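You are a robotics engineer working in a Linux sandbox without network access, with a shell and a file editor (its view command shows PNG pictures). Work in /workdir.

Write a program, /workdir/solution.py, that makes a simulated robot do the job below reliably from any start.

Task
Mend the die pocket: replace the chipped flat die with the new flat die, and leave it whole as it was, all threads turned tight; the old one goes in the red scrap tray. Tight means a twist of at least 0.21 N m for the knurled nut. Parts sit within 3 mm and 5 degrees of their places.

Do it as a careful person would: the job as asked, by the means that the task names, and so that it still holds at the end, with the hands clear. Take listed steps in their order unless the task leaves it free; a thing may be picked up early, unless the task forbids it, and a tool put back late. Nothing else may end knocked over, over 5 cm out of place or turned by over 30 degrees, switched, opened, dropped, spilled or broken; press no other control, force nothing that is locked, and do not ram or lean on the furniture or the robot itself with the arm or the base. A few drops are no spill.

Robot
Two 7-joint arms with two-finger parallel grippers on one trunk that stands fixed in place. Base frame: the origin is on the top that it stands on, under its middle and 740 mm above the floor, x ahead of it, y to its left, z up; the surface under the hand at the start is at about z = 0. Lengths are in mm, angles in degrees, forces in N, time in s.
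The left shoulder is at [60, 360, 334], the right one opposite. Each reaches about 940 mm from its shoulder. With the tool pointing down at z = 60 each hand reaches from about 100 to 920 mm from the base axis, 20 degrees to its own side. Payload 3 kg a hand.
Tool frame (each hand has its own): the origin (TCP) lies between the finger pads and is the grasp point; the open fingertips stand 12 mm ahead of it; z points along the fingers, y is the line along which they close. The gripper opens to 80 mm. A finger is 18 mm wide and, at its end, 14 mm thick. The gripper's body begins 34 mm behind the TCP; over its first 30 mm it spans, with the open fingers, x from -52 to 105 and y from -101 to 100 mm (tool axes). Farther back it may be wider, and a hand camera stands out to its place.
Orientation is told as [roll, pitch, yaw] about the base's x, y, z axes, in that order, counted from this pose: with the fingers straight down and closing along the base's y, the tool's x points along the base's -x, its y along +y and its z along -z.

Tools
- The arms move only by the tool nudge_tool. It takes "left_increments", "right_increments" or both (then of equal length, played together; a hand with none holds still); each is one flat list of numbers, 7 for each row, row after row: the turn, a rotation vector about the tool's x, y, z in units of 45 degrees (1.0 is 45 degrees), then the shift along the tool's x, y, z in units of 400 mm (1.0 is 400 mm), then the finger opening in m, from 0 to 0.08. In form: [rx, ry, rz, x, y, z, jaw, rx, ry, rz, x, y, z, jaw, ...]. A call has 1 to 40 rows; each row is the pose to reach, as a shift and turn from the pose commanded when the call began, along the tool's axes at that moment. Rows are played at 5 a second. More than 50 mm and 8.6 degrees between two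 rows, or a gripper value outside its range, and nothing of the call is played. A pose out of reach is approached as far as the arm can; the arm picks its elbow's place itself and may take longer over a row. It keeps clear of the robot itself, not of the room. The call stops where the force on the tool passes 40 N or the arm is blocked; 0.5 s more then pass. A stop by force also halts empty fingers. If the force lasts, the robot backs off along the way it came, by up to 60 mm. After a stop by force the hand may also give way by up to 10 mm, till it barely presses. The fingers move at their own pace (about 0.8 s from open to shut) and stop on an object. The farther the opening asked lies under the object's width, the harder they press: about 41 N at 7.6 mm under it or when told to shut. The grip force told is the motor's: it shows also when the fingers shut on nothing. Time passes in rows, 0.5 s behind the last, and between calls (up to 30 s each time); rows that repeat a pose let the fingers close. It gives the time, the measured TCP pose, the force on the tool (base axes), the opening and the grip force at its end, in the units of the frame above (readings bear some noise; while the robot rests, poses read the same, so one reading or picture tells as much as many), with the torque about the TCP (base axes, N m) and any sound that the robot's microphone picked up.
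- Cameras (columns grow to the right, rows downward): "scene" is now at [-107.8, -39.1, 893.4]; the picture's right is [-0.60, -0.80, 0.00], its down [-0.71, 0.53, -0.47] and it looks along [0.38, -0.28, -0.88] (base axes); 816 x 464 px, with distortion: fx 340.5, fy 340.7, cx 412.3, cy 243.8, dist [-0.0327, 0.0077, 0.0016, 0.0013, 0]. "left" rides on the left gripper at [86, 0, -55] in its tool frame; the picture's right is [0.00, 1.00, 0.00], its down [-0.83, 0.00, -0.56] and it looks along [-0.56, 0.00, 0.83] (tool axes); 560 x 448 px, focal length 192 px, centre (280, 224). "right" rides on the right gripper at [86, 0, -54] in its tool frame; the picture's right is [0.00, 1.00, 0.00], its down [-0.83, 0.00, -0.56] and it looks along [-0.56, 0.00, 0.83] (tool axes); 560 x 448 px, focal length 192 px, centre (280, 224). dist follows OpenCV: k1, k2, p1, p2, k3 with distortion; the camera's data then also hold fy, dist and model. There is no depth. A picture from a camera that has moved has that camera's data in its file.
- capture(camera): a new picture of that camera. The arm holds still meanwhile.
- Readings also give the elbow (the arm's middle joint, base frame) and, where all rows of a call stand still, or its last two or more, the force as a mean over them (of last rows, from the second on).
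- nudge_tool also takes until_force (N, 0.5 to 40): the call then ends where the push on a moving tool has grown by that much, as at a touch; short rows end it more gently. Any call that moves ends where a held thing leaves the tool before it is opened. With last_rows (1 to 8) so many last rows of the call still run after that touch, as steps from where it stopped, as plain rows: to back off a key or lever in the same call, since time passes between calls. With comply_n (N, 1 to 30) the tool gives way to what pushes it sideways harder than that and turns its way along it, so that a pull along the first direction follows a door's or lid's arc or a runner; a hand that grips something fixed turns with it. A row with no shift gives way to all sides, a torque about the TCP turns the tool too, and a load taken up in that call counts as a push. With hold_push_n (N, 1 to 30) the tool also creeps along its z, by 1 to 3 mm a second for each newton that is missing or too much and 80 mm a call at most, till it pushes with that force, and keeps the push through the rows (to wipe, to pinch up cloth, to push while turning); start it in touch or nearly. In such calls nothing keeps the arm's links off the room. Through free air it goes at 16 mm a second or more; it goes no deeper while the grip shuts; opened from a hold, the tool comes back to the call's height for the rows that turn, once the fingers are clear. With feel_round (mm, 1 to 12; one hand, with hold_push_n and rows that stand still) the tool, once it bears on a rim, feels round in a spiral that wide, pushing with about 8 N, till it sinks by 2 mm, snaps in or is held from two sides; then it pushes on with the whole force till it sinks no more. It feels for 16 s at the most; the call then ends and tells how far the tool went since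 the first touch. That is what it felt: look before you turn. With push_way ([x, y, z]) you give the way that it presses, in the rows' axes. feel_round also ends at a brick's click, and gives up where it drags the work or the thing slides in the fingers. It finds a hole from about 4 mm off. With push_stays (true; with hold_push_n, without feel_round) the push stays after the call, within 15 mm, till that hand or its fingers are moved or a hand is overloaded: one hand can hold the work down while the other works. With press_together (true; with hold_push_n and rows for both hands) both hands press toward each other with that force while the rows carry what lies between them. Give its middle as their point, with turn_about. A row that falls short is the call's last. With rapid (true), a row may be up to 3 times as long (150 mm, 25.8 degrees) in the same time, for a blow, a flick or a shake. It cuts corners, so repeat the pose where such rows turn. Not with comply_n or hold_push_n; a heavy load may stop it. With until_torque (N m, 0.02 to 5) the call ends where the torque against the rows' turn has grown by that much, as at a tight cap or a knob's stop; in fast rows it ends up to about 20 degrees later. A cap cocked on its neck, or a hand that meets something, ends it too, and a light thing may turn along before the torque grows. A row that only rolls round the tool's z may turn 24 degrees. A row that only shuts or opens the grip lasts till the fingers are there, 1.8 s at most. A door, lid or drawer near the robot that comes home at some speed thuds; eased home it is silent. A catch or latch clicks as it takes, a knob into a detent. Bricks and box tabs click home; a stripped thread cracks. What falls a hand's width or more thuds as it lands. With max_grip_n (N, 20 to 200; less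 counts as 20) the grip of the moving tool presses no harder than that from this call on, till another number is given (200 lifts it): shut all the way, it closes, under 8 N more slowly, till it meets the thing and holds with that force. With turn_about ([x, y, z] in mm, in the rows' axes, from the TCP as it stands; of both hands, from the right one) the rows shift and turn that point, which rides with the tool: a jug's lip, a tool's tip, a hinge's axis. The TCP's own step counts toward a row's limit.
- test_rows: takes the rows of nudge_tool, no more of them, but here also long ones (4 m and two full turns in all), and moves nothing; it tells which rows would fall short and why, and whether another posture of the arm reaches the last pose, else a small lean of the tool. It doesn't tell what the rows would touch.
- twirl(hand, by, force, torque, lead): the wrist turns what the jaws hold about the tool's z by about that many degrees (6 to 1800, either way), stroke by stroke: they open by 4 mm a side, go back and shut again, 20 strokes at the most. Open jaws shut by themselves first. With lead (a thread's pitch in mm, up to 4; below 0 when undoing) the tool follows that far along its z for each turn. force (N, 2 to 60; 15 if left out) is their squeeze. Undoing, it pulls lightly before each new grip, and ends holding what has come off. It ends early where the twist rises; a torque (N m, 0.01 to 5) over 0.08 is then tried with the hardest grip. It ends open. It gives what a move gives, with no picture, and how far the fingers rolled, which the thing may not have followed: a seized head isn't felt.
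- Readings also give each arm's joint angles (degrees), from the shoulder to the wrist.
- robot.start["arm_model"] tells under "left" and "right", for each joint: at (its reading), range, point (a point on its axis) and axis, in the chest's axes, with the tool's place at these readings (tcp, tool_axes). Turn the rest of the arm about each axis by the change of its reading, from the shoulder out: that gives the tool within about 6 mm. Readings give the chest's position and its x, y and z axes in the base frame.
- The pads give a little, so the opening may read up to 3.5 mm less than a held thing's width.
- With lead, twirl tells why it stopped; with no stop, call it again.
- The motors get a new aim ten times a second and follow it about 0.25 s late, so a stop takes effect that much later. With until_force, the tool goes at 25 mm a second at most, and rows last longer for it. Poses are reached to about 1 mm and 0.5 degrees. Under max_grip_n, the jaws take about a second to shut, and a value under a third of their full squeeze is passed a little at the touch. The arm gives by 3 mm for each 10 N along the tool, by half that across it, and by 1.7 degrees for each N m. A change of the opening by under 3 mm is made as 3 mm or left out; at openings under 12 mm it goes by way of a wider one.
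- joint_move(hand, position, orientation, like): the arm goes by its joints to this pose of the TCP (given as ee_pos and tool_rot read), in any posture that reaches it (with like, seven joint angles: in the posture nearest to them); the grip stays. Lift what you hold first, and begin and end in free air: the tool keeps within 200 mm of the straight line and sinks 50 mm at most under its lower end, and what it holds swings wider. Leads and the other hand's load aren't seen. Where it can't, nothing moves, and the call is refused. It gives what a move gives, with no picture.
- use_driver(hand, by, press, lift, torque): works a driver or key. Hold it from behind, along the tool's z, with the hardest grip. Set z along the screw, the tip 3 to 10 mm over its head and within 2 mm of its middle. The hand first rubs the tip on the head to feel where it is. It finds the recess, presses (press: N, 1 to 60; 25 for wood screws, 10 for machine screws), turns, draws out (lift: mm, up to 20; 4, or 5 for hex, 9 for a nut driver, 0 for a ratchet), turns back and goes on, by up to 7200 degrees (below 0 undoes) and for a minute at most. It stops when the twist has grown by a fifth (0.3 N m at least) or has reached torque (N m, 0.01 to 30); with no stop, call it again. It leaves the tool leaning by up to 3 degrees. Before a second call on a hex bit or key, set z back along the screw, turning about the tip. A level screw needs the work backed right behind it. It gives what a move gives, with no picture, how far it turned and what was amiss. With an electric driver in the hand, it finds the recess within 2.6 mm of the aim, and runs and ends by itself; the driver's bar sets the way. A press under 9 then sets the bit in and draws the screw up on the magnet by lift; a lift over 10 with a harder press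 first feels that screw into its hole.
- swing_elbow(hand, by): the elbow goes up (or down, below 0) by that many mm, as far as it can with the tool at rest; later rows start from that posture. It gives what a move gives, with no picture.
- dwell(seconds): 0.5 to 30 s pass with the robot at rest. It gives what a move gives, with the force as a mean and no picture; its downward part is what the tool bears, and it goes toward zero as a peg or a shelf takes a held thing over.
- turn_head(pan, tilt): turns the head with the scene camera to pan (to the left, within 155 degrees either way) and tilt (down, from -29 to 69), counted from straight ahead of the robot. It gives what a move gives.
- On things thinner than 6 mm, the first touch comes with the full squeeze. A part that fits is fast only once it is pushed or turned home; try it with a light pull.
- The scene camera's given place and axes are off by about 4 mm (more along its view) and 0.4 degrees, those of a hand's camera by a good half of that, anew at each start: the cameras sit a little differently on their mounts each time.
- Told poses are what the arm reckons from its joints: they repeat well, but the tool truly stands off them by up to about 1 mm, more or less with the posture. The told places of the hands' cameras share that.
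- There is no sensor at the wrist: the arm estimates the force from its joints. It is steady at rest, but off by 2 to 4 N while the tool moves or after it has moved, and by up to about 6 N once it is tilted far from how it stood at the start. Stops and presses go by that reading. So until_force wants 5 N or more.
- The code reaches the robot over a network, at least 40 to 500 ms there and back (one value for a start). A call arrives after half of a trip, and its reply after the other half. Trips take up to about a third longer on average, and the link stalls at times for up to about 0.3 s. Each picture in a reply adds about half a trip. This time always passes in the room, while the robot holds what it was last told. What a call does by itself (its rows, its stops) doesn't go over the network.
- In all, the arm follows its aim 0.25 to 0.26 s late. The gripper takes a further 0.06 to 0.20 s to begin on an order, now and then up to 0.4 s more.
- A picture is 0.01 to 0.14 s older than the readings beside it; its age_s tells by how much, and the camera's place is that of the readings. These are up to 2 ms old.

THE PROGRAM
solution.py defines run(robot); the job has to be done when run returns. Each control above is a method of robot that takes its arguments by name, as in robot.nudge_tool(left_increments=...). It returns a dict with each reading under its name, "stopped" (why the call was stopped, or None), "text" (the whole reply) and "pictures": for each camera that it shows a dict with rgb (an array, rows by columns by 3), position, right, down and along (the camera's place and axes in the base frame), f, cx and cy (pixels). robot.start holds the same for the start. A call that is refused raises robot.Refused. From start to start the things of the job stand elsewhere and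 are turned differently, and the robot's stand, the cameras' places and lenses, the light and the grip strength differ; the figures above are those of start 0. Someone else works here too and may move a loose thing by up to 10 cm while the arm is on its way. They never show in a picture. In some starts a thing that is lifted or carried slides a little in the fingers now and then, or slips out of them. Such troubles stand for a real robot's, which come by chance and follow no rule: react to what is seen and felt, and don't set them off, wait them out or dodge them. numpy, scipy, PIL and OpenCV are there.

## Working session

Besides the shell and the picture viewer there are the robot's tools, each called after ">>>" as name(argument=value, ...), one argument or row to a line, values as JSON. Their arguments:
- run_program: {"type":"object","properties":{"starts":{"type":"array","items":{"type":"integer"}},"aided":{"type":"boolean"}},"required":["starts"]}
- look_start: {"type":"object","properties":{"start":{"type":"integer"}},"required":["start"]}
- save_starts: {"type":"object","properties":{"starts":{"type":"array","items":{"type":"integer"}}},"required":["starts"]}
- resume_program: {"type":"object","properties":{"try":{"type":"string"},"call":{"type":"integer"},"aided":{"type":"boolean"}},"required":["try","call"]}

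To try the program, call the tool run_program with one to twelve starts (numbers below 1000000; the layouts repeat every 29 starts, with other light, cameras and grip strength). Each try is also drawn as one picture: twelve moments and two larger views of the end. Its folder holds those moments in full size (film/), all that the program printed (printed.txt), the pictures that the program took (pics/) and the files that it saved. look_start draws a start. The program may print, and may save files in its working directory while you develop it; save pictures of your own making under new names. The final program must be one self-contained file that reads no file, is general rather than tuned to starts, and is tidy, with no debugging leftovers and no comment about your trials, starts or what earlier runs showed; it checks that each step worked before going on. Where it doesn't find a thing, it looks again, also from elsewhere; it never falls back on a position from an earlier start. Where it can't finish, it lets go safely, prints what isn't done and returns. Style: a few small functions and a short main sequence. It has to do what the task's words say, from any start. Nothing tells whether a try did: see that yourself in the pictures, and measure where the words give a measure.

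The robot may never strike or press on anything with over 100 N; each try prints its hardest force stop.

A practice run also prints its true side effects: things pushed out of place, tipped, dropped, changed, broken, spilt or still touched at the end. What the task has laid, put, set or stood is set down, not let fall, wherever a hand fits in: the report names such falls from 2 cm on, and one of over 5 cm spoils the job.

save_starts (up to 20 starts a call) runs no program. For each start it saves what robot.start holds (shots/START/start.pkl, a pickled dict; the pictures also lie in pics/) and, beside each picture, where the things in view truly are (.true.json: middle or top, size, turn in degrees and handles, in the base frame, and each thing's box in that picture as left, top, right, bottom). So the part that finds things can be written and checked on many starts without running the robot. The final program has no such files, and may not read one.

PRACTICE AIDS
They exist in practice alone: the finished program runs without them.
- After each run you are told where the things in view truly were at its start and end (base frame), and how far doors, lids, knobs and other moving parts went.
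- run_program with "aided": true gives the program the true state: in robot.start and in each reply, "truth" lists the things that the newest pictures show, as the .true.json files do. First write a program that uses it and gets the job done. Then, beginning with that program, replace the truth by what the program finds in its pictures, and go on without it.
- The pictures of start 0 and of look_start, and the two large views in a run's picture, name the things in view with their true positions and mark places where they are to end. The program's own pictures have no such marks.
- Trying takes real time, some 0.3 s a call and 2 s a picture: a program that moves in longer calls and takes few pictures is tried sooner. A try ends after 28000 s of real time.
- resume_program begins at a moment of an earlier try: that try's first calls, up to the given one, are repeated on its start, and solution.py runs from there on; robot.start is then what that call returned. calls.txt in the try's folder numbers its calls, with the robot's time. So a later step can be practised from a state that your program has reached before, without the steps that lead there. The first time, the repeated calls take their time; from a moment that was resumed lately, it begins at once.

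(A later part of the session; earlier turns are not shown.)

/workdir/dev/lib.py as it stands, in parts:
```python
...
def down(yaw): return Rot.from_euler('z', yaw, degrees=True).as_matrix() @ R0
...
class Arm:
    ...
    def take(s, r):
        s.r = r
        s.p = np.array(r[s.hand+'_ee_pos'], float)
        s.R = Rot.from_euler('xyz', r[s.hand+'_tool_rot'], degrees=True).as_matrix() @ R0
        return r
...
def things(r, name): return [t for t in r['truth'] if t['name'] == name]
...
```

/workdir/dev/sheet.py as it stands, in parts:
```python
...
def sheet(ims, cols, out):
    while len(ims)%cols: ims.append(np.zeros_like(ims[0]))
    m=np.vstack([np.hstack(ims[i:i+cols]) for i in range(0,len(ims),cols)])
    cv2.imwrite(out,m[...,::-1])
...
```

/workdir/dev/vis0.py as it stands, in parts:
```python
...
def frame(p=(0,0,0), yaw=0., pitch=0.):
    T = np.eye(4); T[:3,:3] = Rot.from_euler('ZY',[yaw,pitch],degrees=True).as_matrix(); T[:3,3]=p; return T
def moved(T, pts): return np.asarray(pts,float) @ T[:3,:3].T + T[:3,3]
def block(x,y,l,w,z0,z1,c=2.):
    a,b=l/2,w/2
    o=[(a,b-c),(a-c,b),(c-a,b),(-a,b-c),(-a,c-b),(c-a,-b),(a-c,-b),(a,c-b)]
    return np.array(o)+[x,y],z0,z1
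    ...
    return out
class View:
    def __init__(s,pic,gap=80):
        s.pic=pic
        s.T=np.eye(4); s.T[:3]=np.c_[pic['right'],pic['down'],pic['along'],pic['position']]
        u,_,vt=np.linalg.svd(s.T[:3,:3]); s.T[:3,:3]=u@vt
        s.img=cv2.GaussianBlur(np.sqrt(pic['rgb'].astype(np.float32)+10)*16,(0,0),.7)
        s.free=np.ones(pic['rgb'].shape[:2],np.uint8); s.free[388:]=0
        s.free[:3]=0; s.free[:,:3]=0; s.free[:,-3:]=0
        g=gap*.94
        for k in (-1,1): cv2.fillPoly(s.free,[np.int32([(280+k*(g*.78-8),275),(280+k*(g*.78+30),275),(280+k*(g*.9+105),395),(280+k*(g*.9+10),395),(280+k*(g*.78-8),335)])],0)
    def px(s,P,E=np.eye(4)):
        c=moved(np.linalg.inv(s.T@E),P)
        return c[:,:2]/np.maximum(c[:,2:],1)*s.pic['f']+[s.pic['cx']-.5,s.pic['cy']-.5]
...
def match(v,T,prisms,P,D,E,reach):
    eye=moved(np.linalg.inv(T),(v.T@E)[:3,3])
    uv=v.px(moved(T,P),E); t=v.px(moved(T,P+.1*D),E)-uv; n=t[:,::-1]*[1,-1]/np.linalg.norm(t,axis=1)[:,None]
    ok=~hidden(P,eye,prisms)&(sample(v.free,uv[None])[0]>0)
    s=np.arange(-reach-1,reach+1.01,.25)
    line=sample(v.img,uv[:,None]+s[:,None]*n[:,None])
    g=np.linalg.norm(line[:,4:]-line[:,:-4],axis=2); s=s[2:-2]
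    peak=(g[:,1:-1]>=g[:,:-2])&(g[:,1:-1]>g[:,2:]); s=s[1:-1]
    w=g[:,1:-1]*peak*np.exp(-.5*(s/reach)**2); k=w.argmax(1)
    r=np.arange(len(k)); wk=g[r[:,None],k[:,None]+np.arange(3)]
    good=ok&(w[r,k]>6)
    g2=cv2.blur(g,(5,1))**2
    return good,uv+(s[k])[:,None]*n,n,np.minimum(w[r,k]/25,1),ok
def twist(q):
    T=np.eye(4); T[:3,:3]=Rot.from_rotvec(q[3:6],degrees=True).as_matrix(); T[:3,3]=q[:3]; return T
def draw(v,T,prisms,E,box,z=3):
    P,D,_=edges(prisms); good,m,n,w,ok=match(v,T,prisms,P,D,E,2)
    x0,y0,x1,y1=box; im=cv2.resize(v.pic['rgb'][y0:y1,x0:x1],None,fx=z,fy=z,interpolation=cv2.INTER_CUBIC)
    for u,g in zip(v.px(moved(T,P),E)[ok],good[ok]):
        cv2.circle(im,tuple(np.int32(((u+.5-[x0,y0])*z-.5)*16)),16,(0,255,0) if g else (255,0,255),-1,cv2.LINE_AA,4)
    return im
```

View /workdir/dev/m0.png

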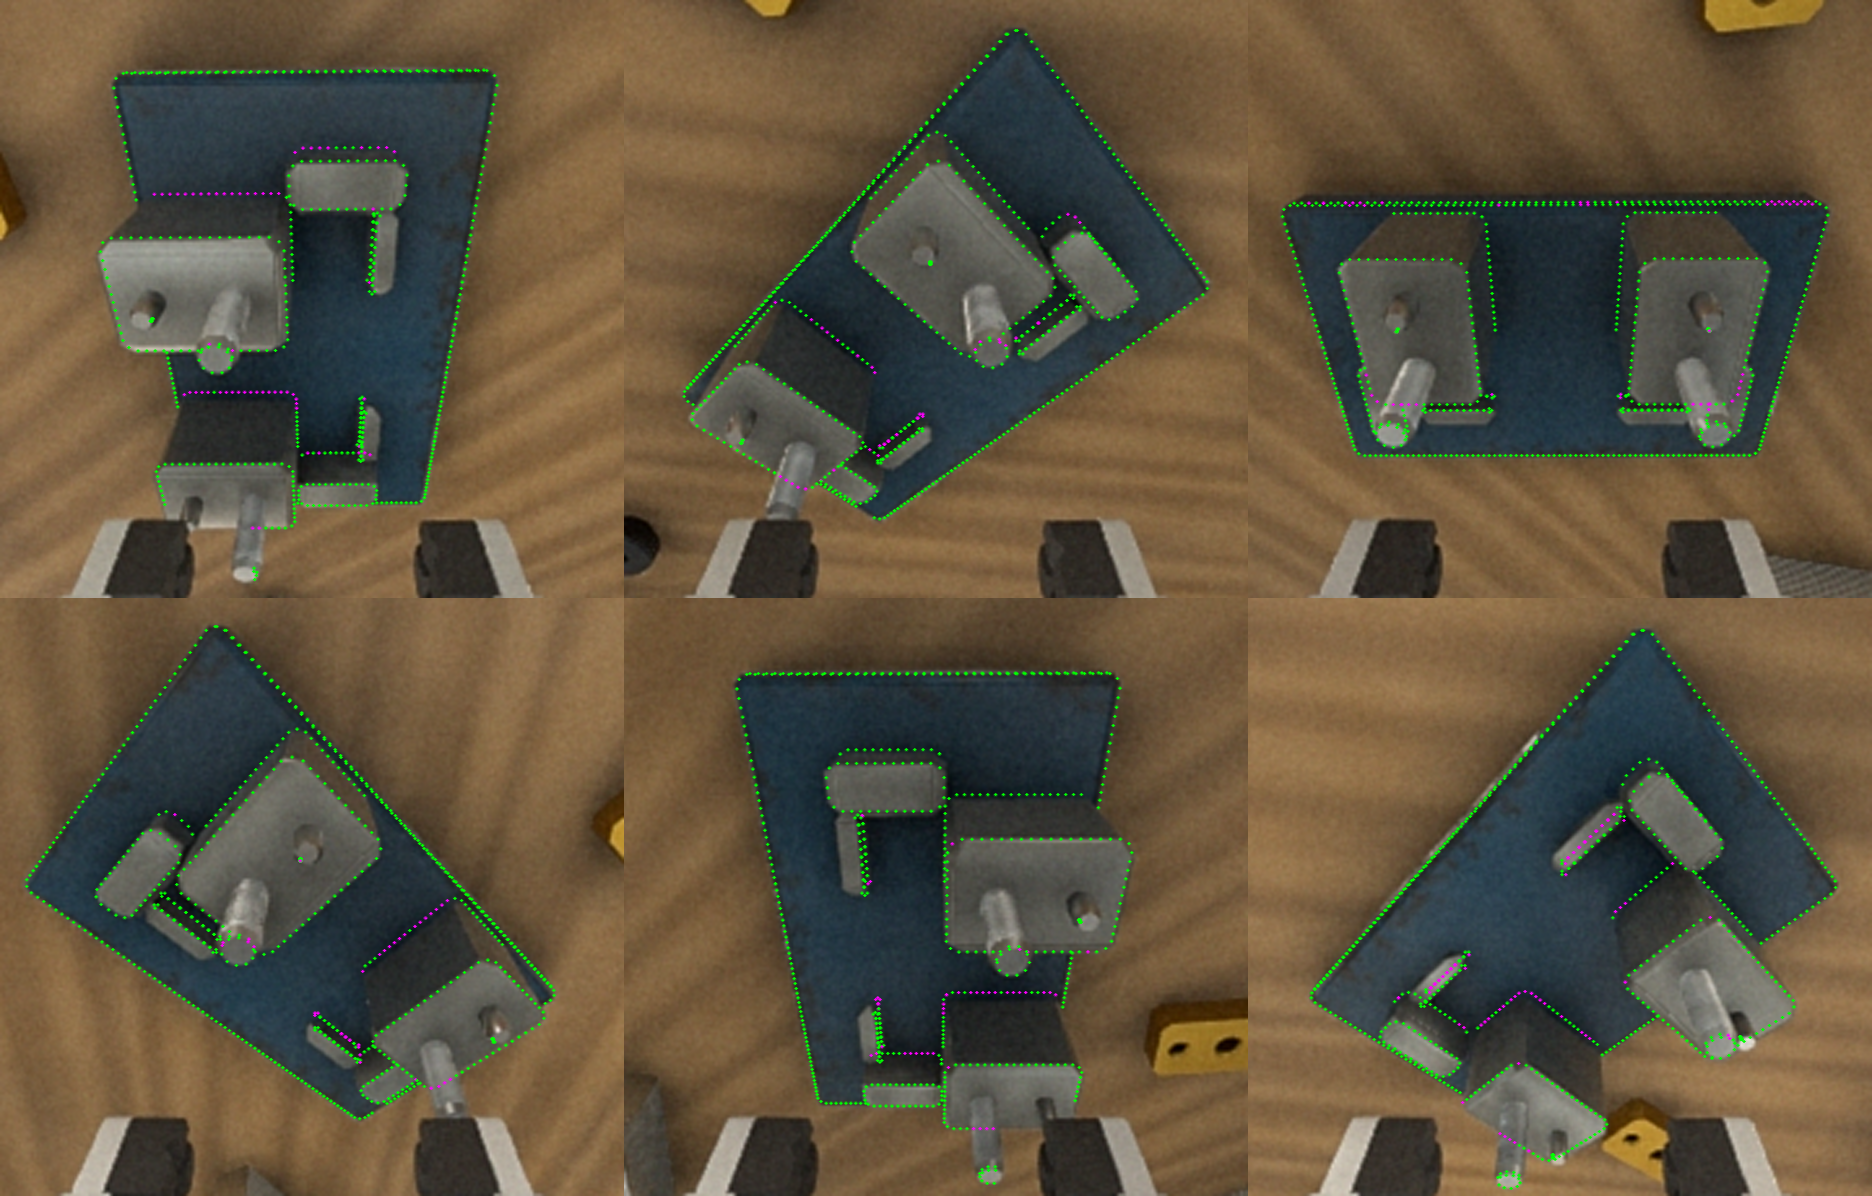

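```bash
cd /workdir && python - <<'E'
import re
s=open('dev/vis0.py').read()
a=s.index('def block'); b=s.index('class View')
s=s[:a]+'''def block(x,y,l,w,z0,z1,c=2.,mode='top'):
    a,b=l/2,w/2
    o=[(a,b-c),(a-c,b),(c-a,b),(-a,b-c),(-a,c-b),(c-a,-b),(a-c,-b),(a,c-b)]
    return np.array(o)+[x,y],z0,z1,mode
def disc(x,y,d,z0,z1,n=20,mode='top'):
    t=np.arange(n)*2*np.pi/n
    return np.c_[x+d/2*np.cos(t),y+d/2*np.sin(t)],z0,z1,mode
def edges(prisms, counts=None, step=2.):
    """points, directions, and which way the side has to face (0 any)"""
    P,D,C,F=[],[],[],[]; k=0
    for o,z0,z1,mode in prisms:
        for z,f in {'top':[(z1,0)],'sil':[(z1,-1),(z0,1)],'both':[(z1,0),(z0,1)],None:[]}[mode]:
            for a,b in zip(o,np.roll(o,-1,0)):
                n=counts[k] if counts else max(1,int(np.linalg.norm(b-a)/step)); k+=1; C.append(n)
                t=(np.arange(n)+.5)/n
                P.append(np.c_[a+t[:,None]*(b-a),z+0*t]); D+=[[*(b-a)/np.linalg.norm(b-a),0]]*n; F+=[f]*n
    return np.vstack(P),(np.array(D),np.array(F)),C
def hidden(P, eye, prisms):
    out=np.zeros(len(P),bool)
    for o,z0,z1,_ in prisms:
        if z0==z1: continue
        e=np.roll(o,-1,0)-o; n=np.c_[e[:,1],-e[:,0],0*e[:,0]]/np.linalg.norm(e,axis=1)[:,None]
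        N=np.vstack([n,[0,0,1],[0,0,-1]]); d=np.r_[(n[:,:2]*o).sum(1),z1,-z0]-.05
        gap=P@N.T-d; rate=(eye-P)@N.T+1e-9
        t=-gap/rate
        out|=np.where(rate<0,t,0).max(1).clip(0)<np.where(rate>0,t,1).min(1)
    return out
'''+s[b:]
s=s.replace("    eye=moved(np.linalg.inv(T),(v.T@E)[:3,3])\n","    eye=moved(np.linalg.inv(T),(v.T@E)[:3,3]); D,F=D\n")
s=s.replace("    s=np.arange(-reach-1","    ok&=np.cross(eye-P,D)[:,2]*F>=0\n    s=np.arange(-reach-1")
open('dev/vis0.py','w').write(s)
E
cat > dev/fitgeo.py <<'E'
import sys,pickle; sys.path.insert(0,'dev')
from vis0 import *; from sheet import sheet
S=pickle.load(open('runs/008_start2/shots.pkl','rb'))
G=dict(L=(150,.3),W=(92,.3),H=(16,.05),px=(33,3),py=(24,3),pl=(28,3),pw=(39,3),ph=(50,.05),sx=(52,3),sy=(-10,3),sl=(11,3),sw=(27,3),sh=(31,3),ux=(33,3),uy=(16,3),ud=(5.5,3),uh=(74,3),iy=(32,3),idd=(4,.1),ih=(60,3),lx=(33,3),ly=(-20.5,3),ll=(22,3),lw=(5,.5),lh=(23,3))
names=list(G); g0,gs=np.array(list(G.values()),float).T
def pocket(g):
    d=dict(zip(names,g)); M=[block(0,0,d['L'],d['W'],0,d['H'],2,'sil')]
    for k in (-1,1):
        M+=[block(k*d['px'],d['py'],d['pl'],d['pw'],d['H'],d['ph']),block(k*d['sx'],d['sy'],d['sl'],d['sw'],d['H'],d['sh']),
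            disc(k*d['ux'],d['uy'],d['ud'],d['uh']-1,d['uh'],10),disc(k*d['ux'],d['uy'],8,50,72,10,None),disc(k*d['ux'],d['iy'],d['idd'],d['ih']-1,d['ih'],8),block(k*d['lx'],d['ly'],d['ll'],d['lw'],d['H'],d['lh'],1.5)]
    return M
V=[View(S[i]['pic'],S[i]['gap']) for i in range(23,30)]
q=np.r_[318.6,-126,-40,np.zeros(6),g0]
C=edges(pocket(g0))[2]
sig=np.r_[9,9,9,3,3,3,.4,.4,.4,gs]; q0=q.copy()
for it,reach in enumerate((7,5,4,3,3,2,2,2,1.5,1.5)):
    T=frame([*q[:2],0],q[2]); M=pocket(q[9:]); P,D,_=edges(M,C)
    Ms=[match(v,T,M,P,D,twist(q[3:9]),reach) for v in V]
    def res(q):
        T=frame([*q[:2],0],q[2]); P=moved(T,edges(pocket(q[9:]),C)[0]); E=twist(q[3:9])
        e=np.concatenate([((v.px(P[g],E)-m[g])*n[g]).sum(1)*w[g] for v,(g,m,n,w,_) in zip(V,Ms)])
        return np.r_[e/(1+(e/(reach/4))**2)**.25,(q-q0)/(sig if it>2 else np.r_[sig[:9],sig[9:]*0+.05])]
    r=least_squares(res,q,max_nfev=8); q=r.x
    print(reach,np.median(abs(r.fun)).round(2),q[:9].round(2))
print(dict(zip(names,q[9:].round(1).tolist())))
sheet([draw(v,frame([*q[:2],0],q[2]),pocket(q[9:]),twist(q[3:9]),(160,80,400,310),2.6) for v in V[:6]],3,'dev/m0.png')
E
time python -c "
import numpy as np; np.set_printoptions(suppress=True,linewidth=200); exec(open('dev/fitgeo.py').read())"
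```

```text
7 0.51 [ 319.41 -126.18  -40.05    1.54    1.57    1.49    0.23   -0.11    0.2 ]
5 0.47 [ 319.46 -126.2   -39.98    1.74    1.95    1.73    0.35   -0.14    0.1 ]
4 0.47 [ 319.45 -126.22  -39.96    1.69    2.08    1.74    0.39   -0.12    0.1 ]
3 0.28 [ 319.47 -126.22  -39.99    1.83    0.9     0.51   -0.05   -0.15    0.08]
3 0.26 [ 319.53 -126.15  -39.95    1.79    0.95    0.32    0.     -0.13    0.03]
2 0.24 [ 319.51 -126.2   -39.94    1.79    1.03    0.49    0.01   -0.13    0.03]
2 0.24 [ 319.5  -126.21  -39.93    1.78    1.04    0.53    0.02   -0.13    0.02]
2 0.24 [ 319.5  -126.21  -39.94    1.78    1.05    0.54    0.02   -0.13    0.03]
1.5 0.22 [ 319.51 -126.2   -39.91    1.73    1.08    0.53    0.03   -0.11    0.  ]
1.5 0.23 [ 319.51 -126.2   -39.92    1.74    1.08    0.53    0.03   -0.11    0.01]
{'L': 150.5, 'W': 91.5, 'H': 16.0, 'px': 33.5, 'py': 24.3, 'pl': 28.5, 'pw': 40.0, 'ph': 50.0, 'sx': 53.6, 'sy': -10.0, 'sl': 11.0, 'sw': 28.1, 'sh': 30.8, 'ux': 33.6, 'uy': 16.3, 'ud': 6.5, 'uh': 76.1, 'iy': 34.5, 'idd': 4.0, 'ih': 60.6, 'lx': 33.2, 'ly': -21.6, 'll': 22.9, 'lw': 5.8, 'lh': 23.0}
real	0m11.100s
user	0m18.178s
sys	0m0.167s
```

View /workdir/dev/m0.png

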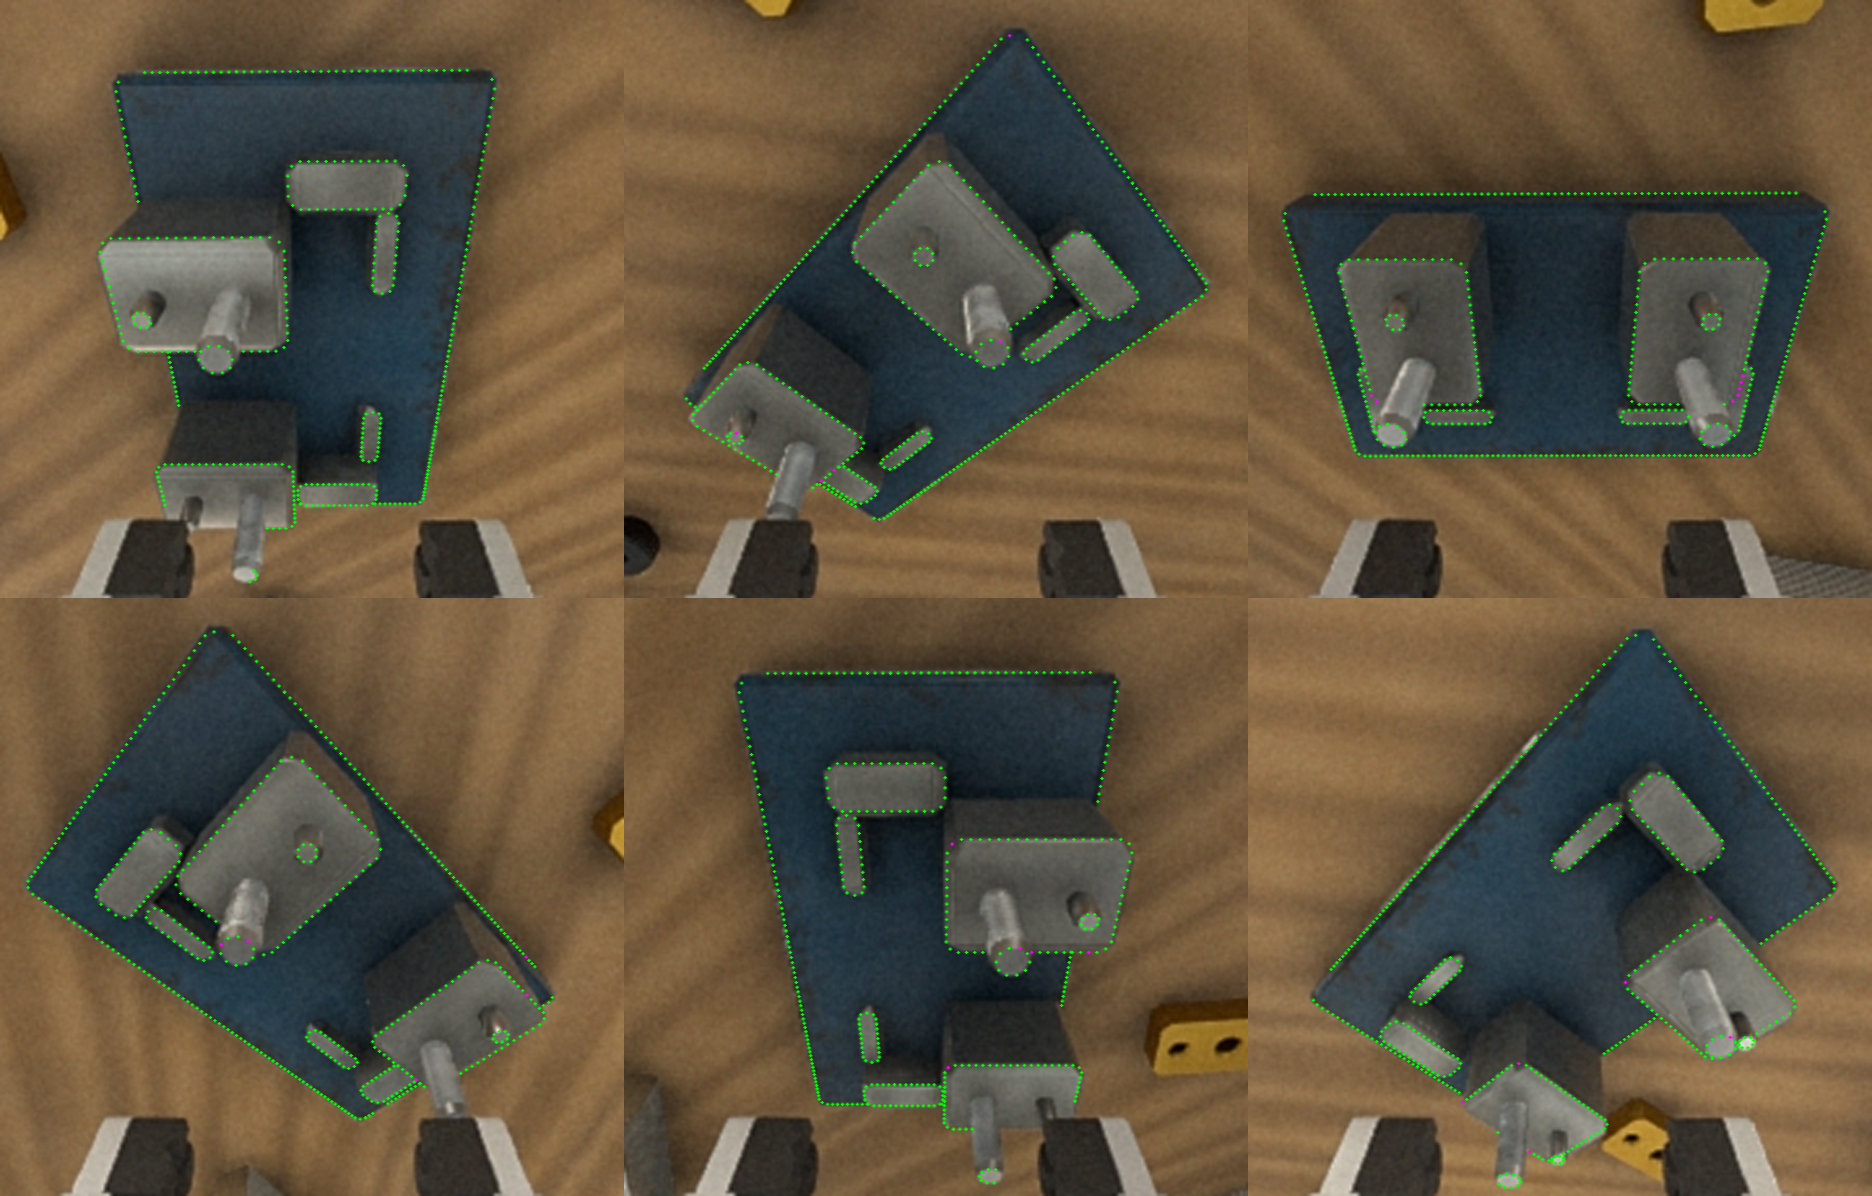

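```bash
cd /workdir && cat > solution.py <<'E'
import sys; sys.path.insert(0, '/workdir/dev')
from lib import *
def look(A, tag):
    r = A.robot.capture(camera=A.hand)
    Arm.shots.append(dict(pic=r['pictures'][A.hand], p=A.p, R=A.R, truth=r.get('truth'), tag=tag, gap=A.r[A.hand+'_finger_gap'], hand=A.hand))
    pickle.dump(Arm.shots, open('shots.pkl', 'wb'))
    for t in r['truth']:
        if t['name'] in ('die pocket', 'scrap tray'):
            k = (tuple(t['centre']), t['yaw'])
            if A.seen.setdefault(t['name'], k) != k: print('  MOVED', t['name'], A.seen[t['name']], k); A.seen[t['name']] = k
    d = things(r, 'flat die')
    if d:
        d = d[0]; print(tag, 't', A.r['clock'], d['centre'], d['yaw'], d['tilt'], 'in hand', np.round(A.R.T@(np.array(d['centre'])-A.p), 1), 'gap', A.r['left_finger_gap'])
        return d
    print(tag, 'not seen')
def go(A, *a, **k):
    r = A.go(*a, quiet=True, **k)
    if r['stopped'] or 'reach' in r['text']: print('  STOP', r['stopped'], A.p, 't', r['clock'], 'reach' in r['text'])
    return not r['stopped']
def run(robot):
    L, A = Arm(robot, 'left'), Arm(robot, 'right'); L.seen = {}
    A.go([*A.p[:2], 380], quiet=True); r = A.go([350, -650, 380], down(-45), quiet=True)
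    L.take(r)
    go(L, [*L.p[:2], 380]); go(L, [300, -100, 380], down(-100)); go(L, [300, -100, 300])
    d = look(L, 'far')
    for i in range(8):
        if d is None: go(L, [300, -100, 300], down(-100), 80); d = look(L, 'far')
        if d is None: return
        yaw = (d['yaw']+190) % 180-190
        c = np.array(d['centre'])
        go(L, [*c[:2], 150], down(yaw), 80); d = look(L, 'over') or d
        yaw = (d['yaw']+190) % 180-190
        c = np.array(d['centre'])
        go(L, [*c[:2], 70], down(yaw), 60); d = look(L, 'near') or d
        if np.linalg.norm(np.array(d['centre'])-c) > 3: continue
        z = 2*c[2]-4
        go(L, [*c[:2], z]); go(L, jaw=0, hold=1)
        ok = go(L, [*c[:2], z+90], step=10)
        d = look(L, 'up')
        if not ok: continue
        ok = go(L, [c[0]-60, c[1]+120, z+90], step=20) and go(L, [*c[:2], z+90], step=20) and go(L, [*c[:2], z+25], step=20)
        d = look(L, 'carried')
        if not ok: go(L, [*c[:2], 150], None, 80); d = look(L, 'lost'); continue
        go(L, [*c[:2], z+1], step=10); go(L, jaw=60, hold=1); go(L, [*c[:2], 150])
E
```

```text
(no output)
```

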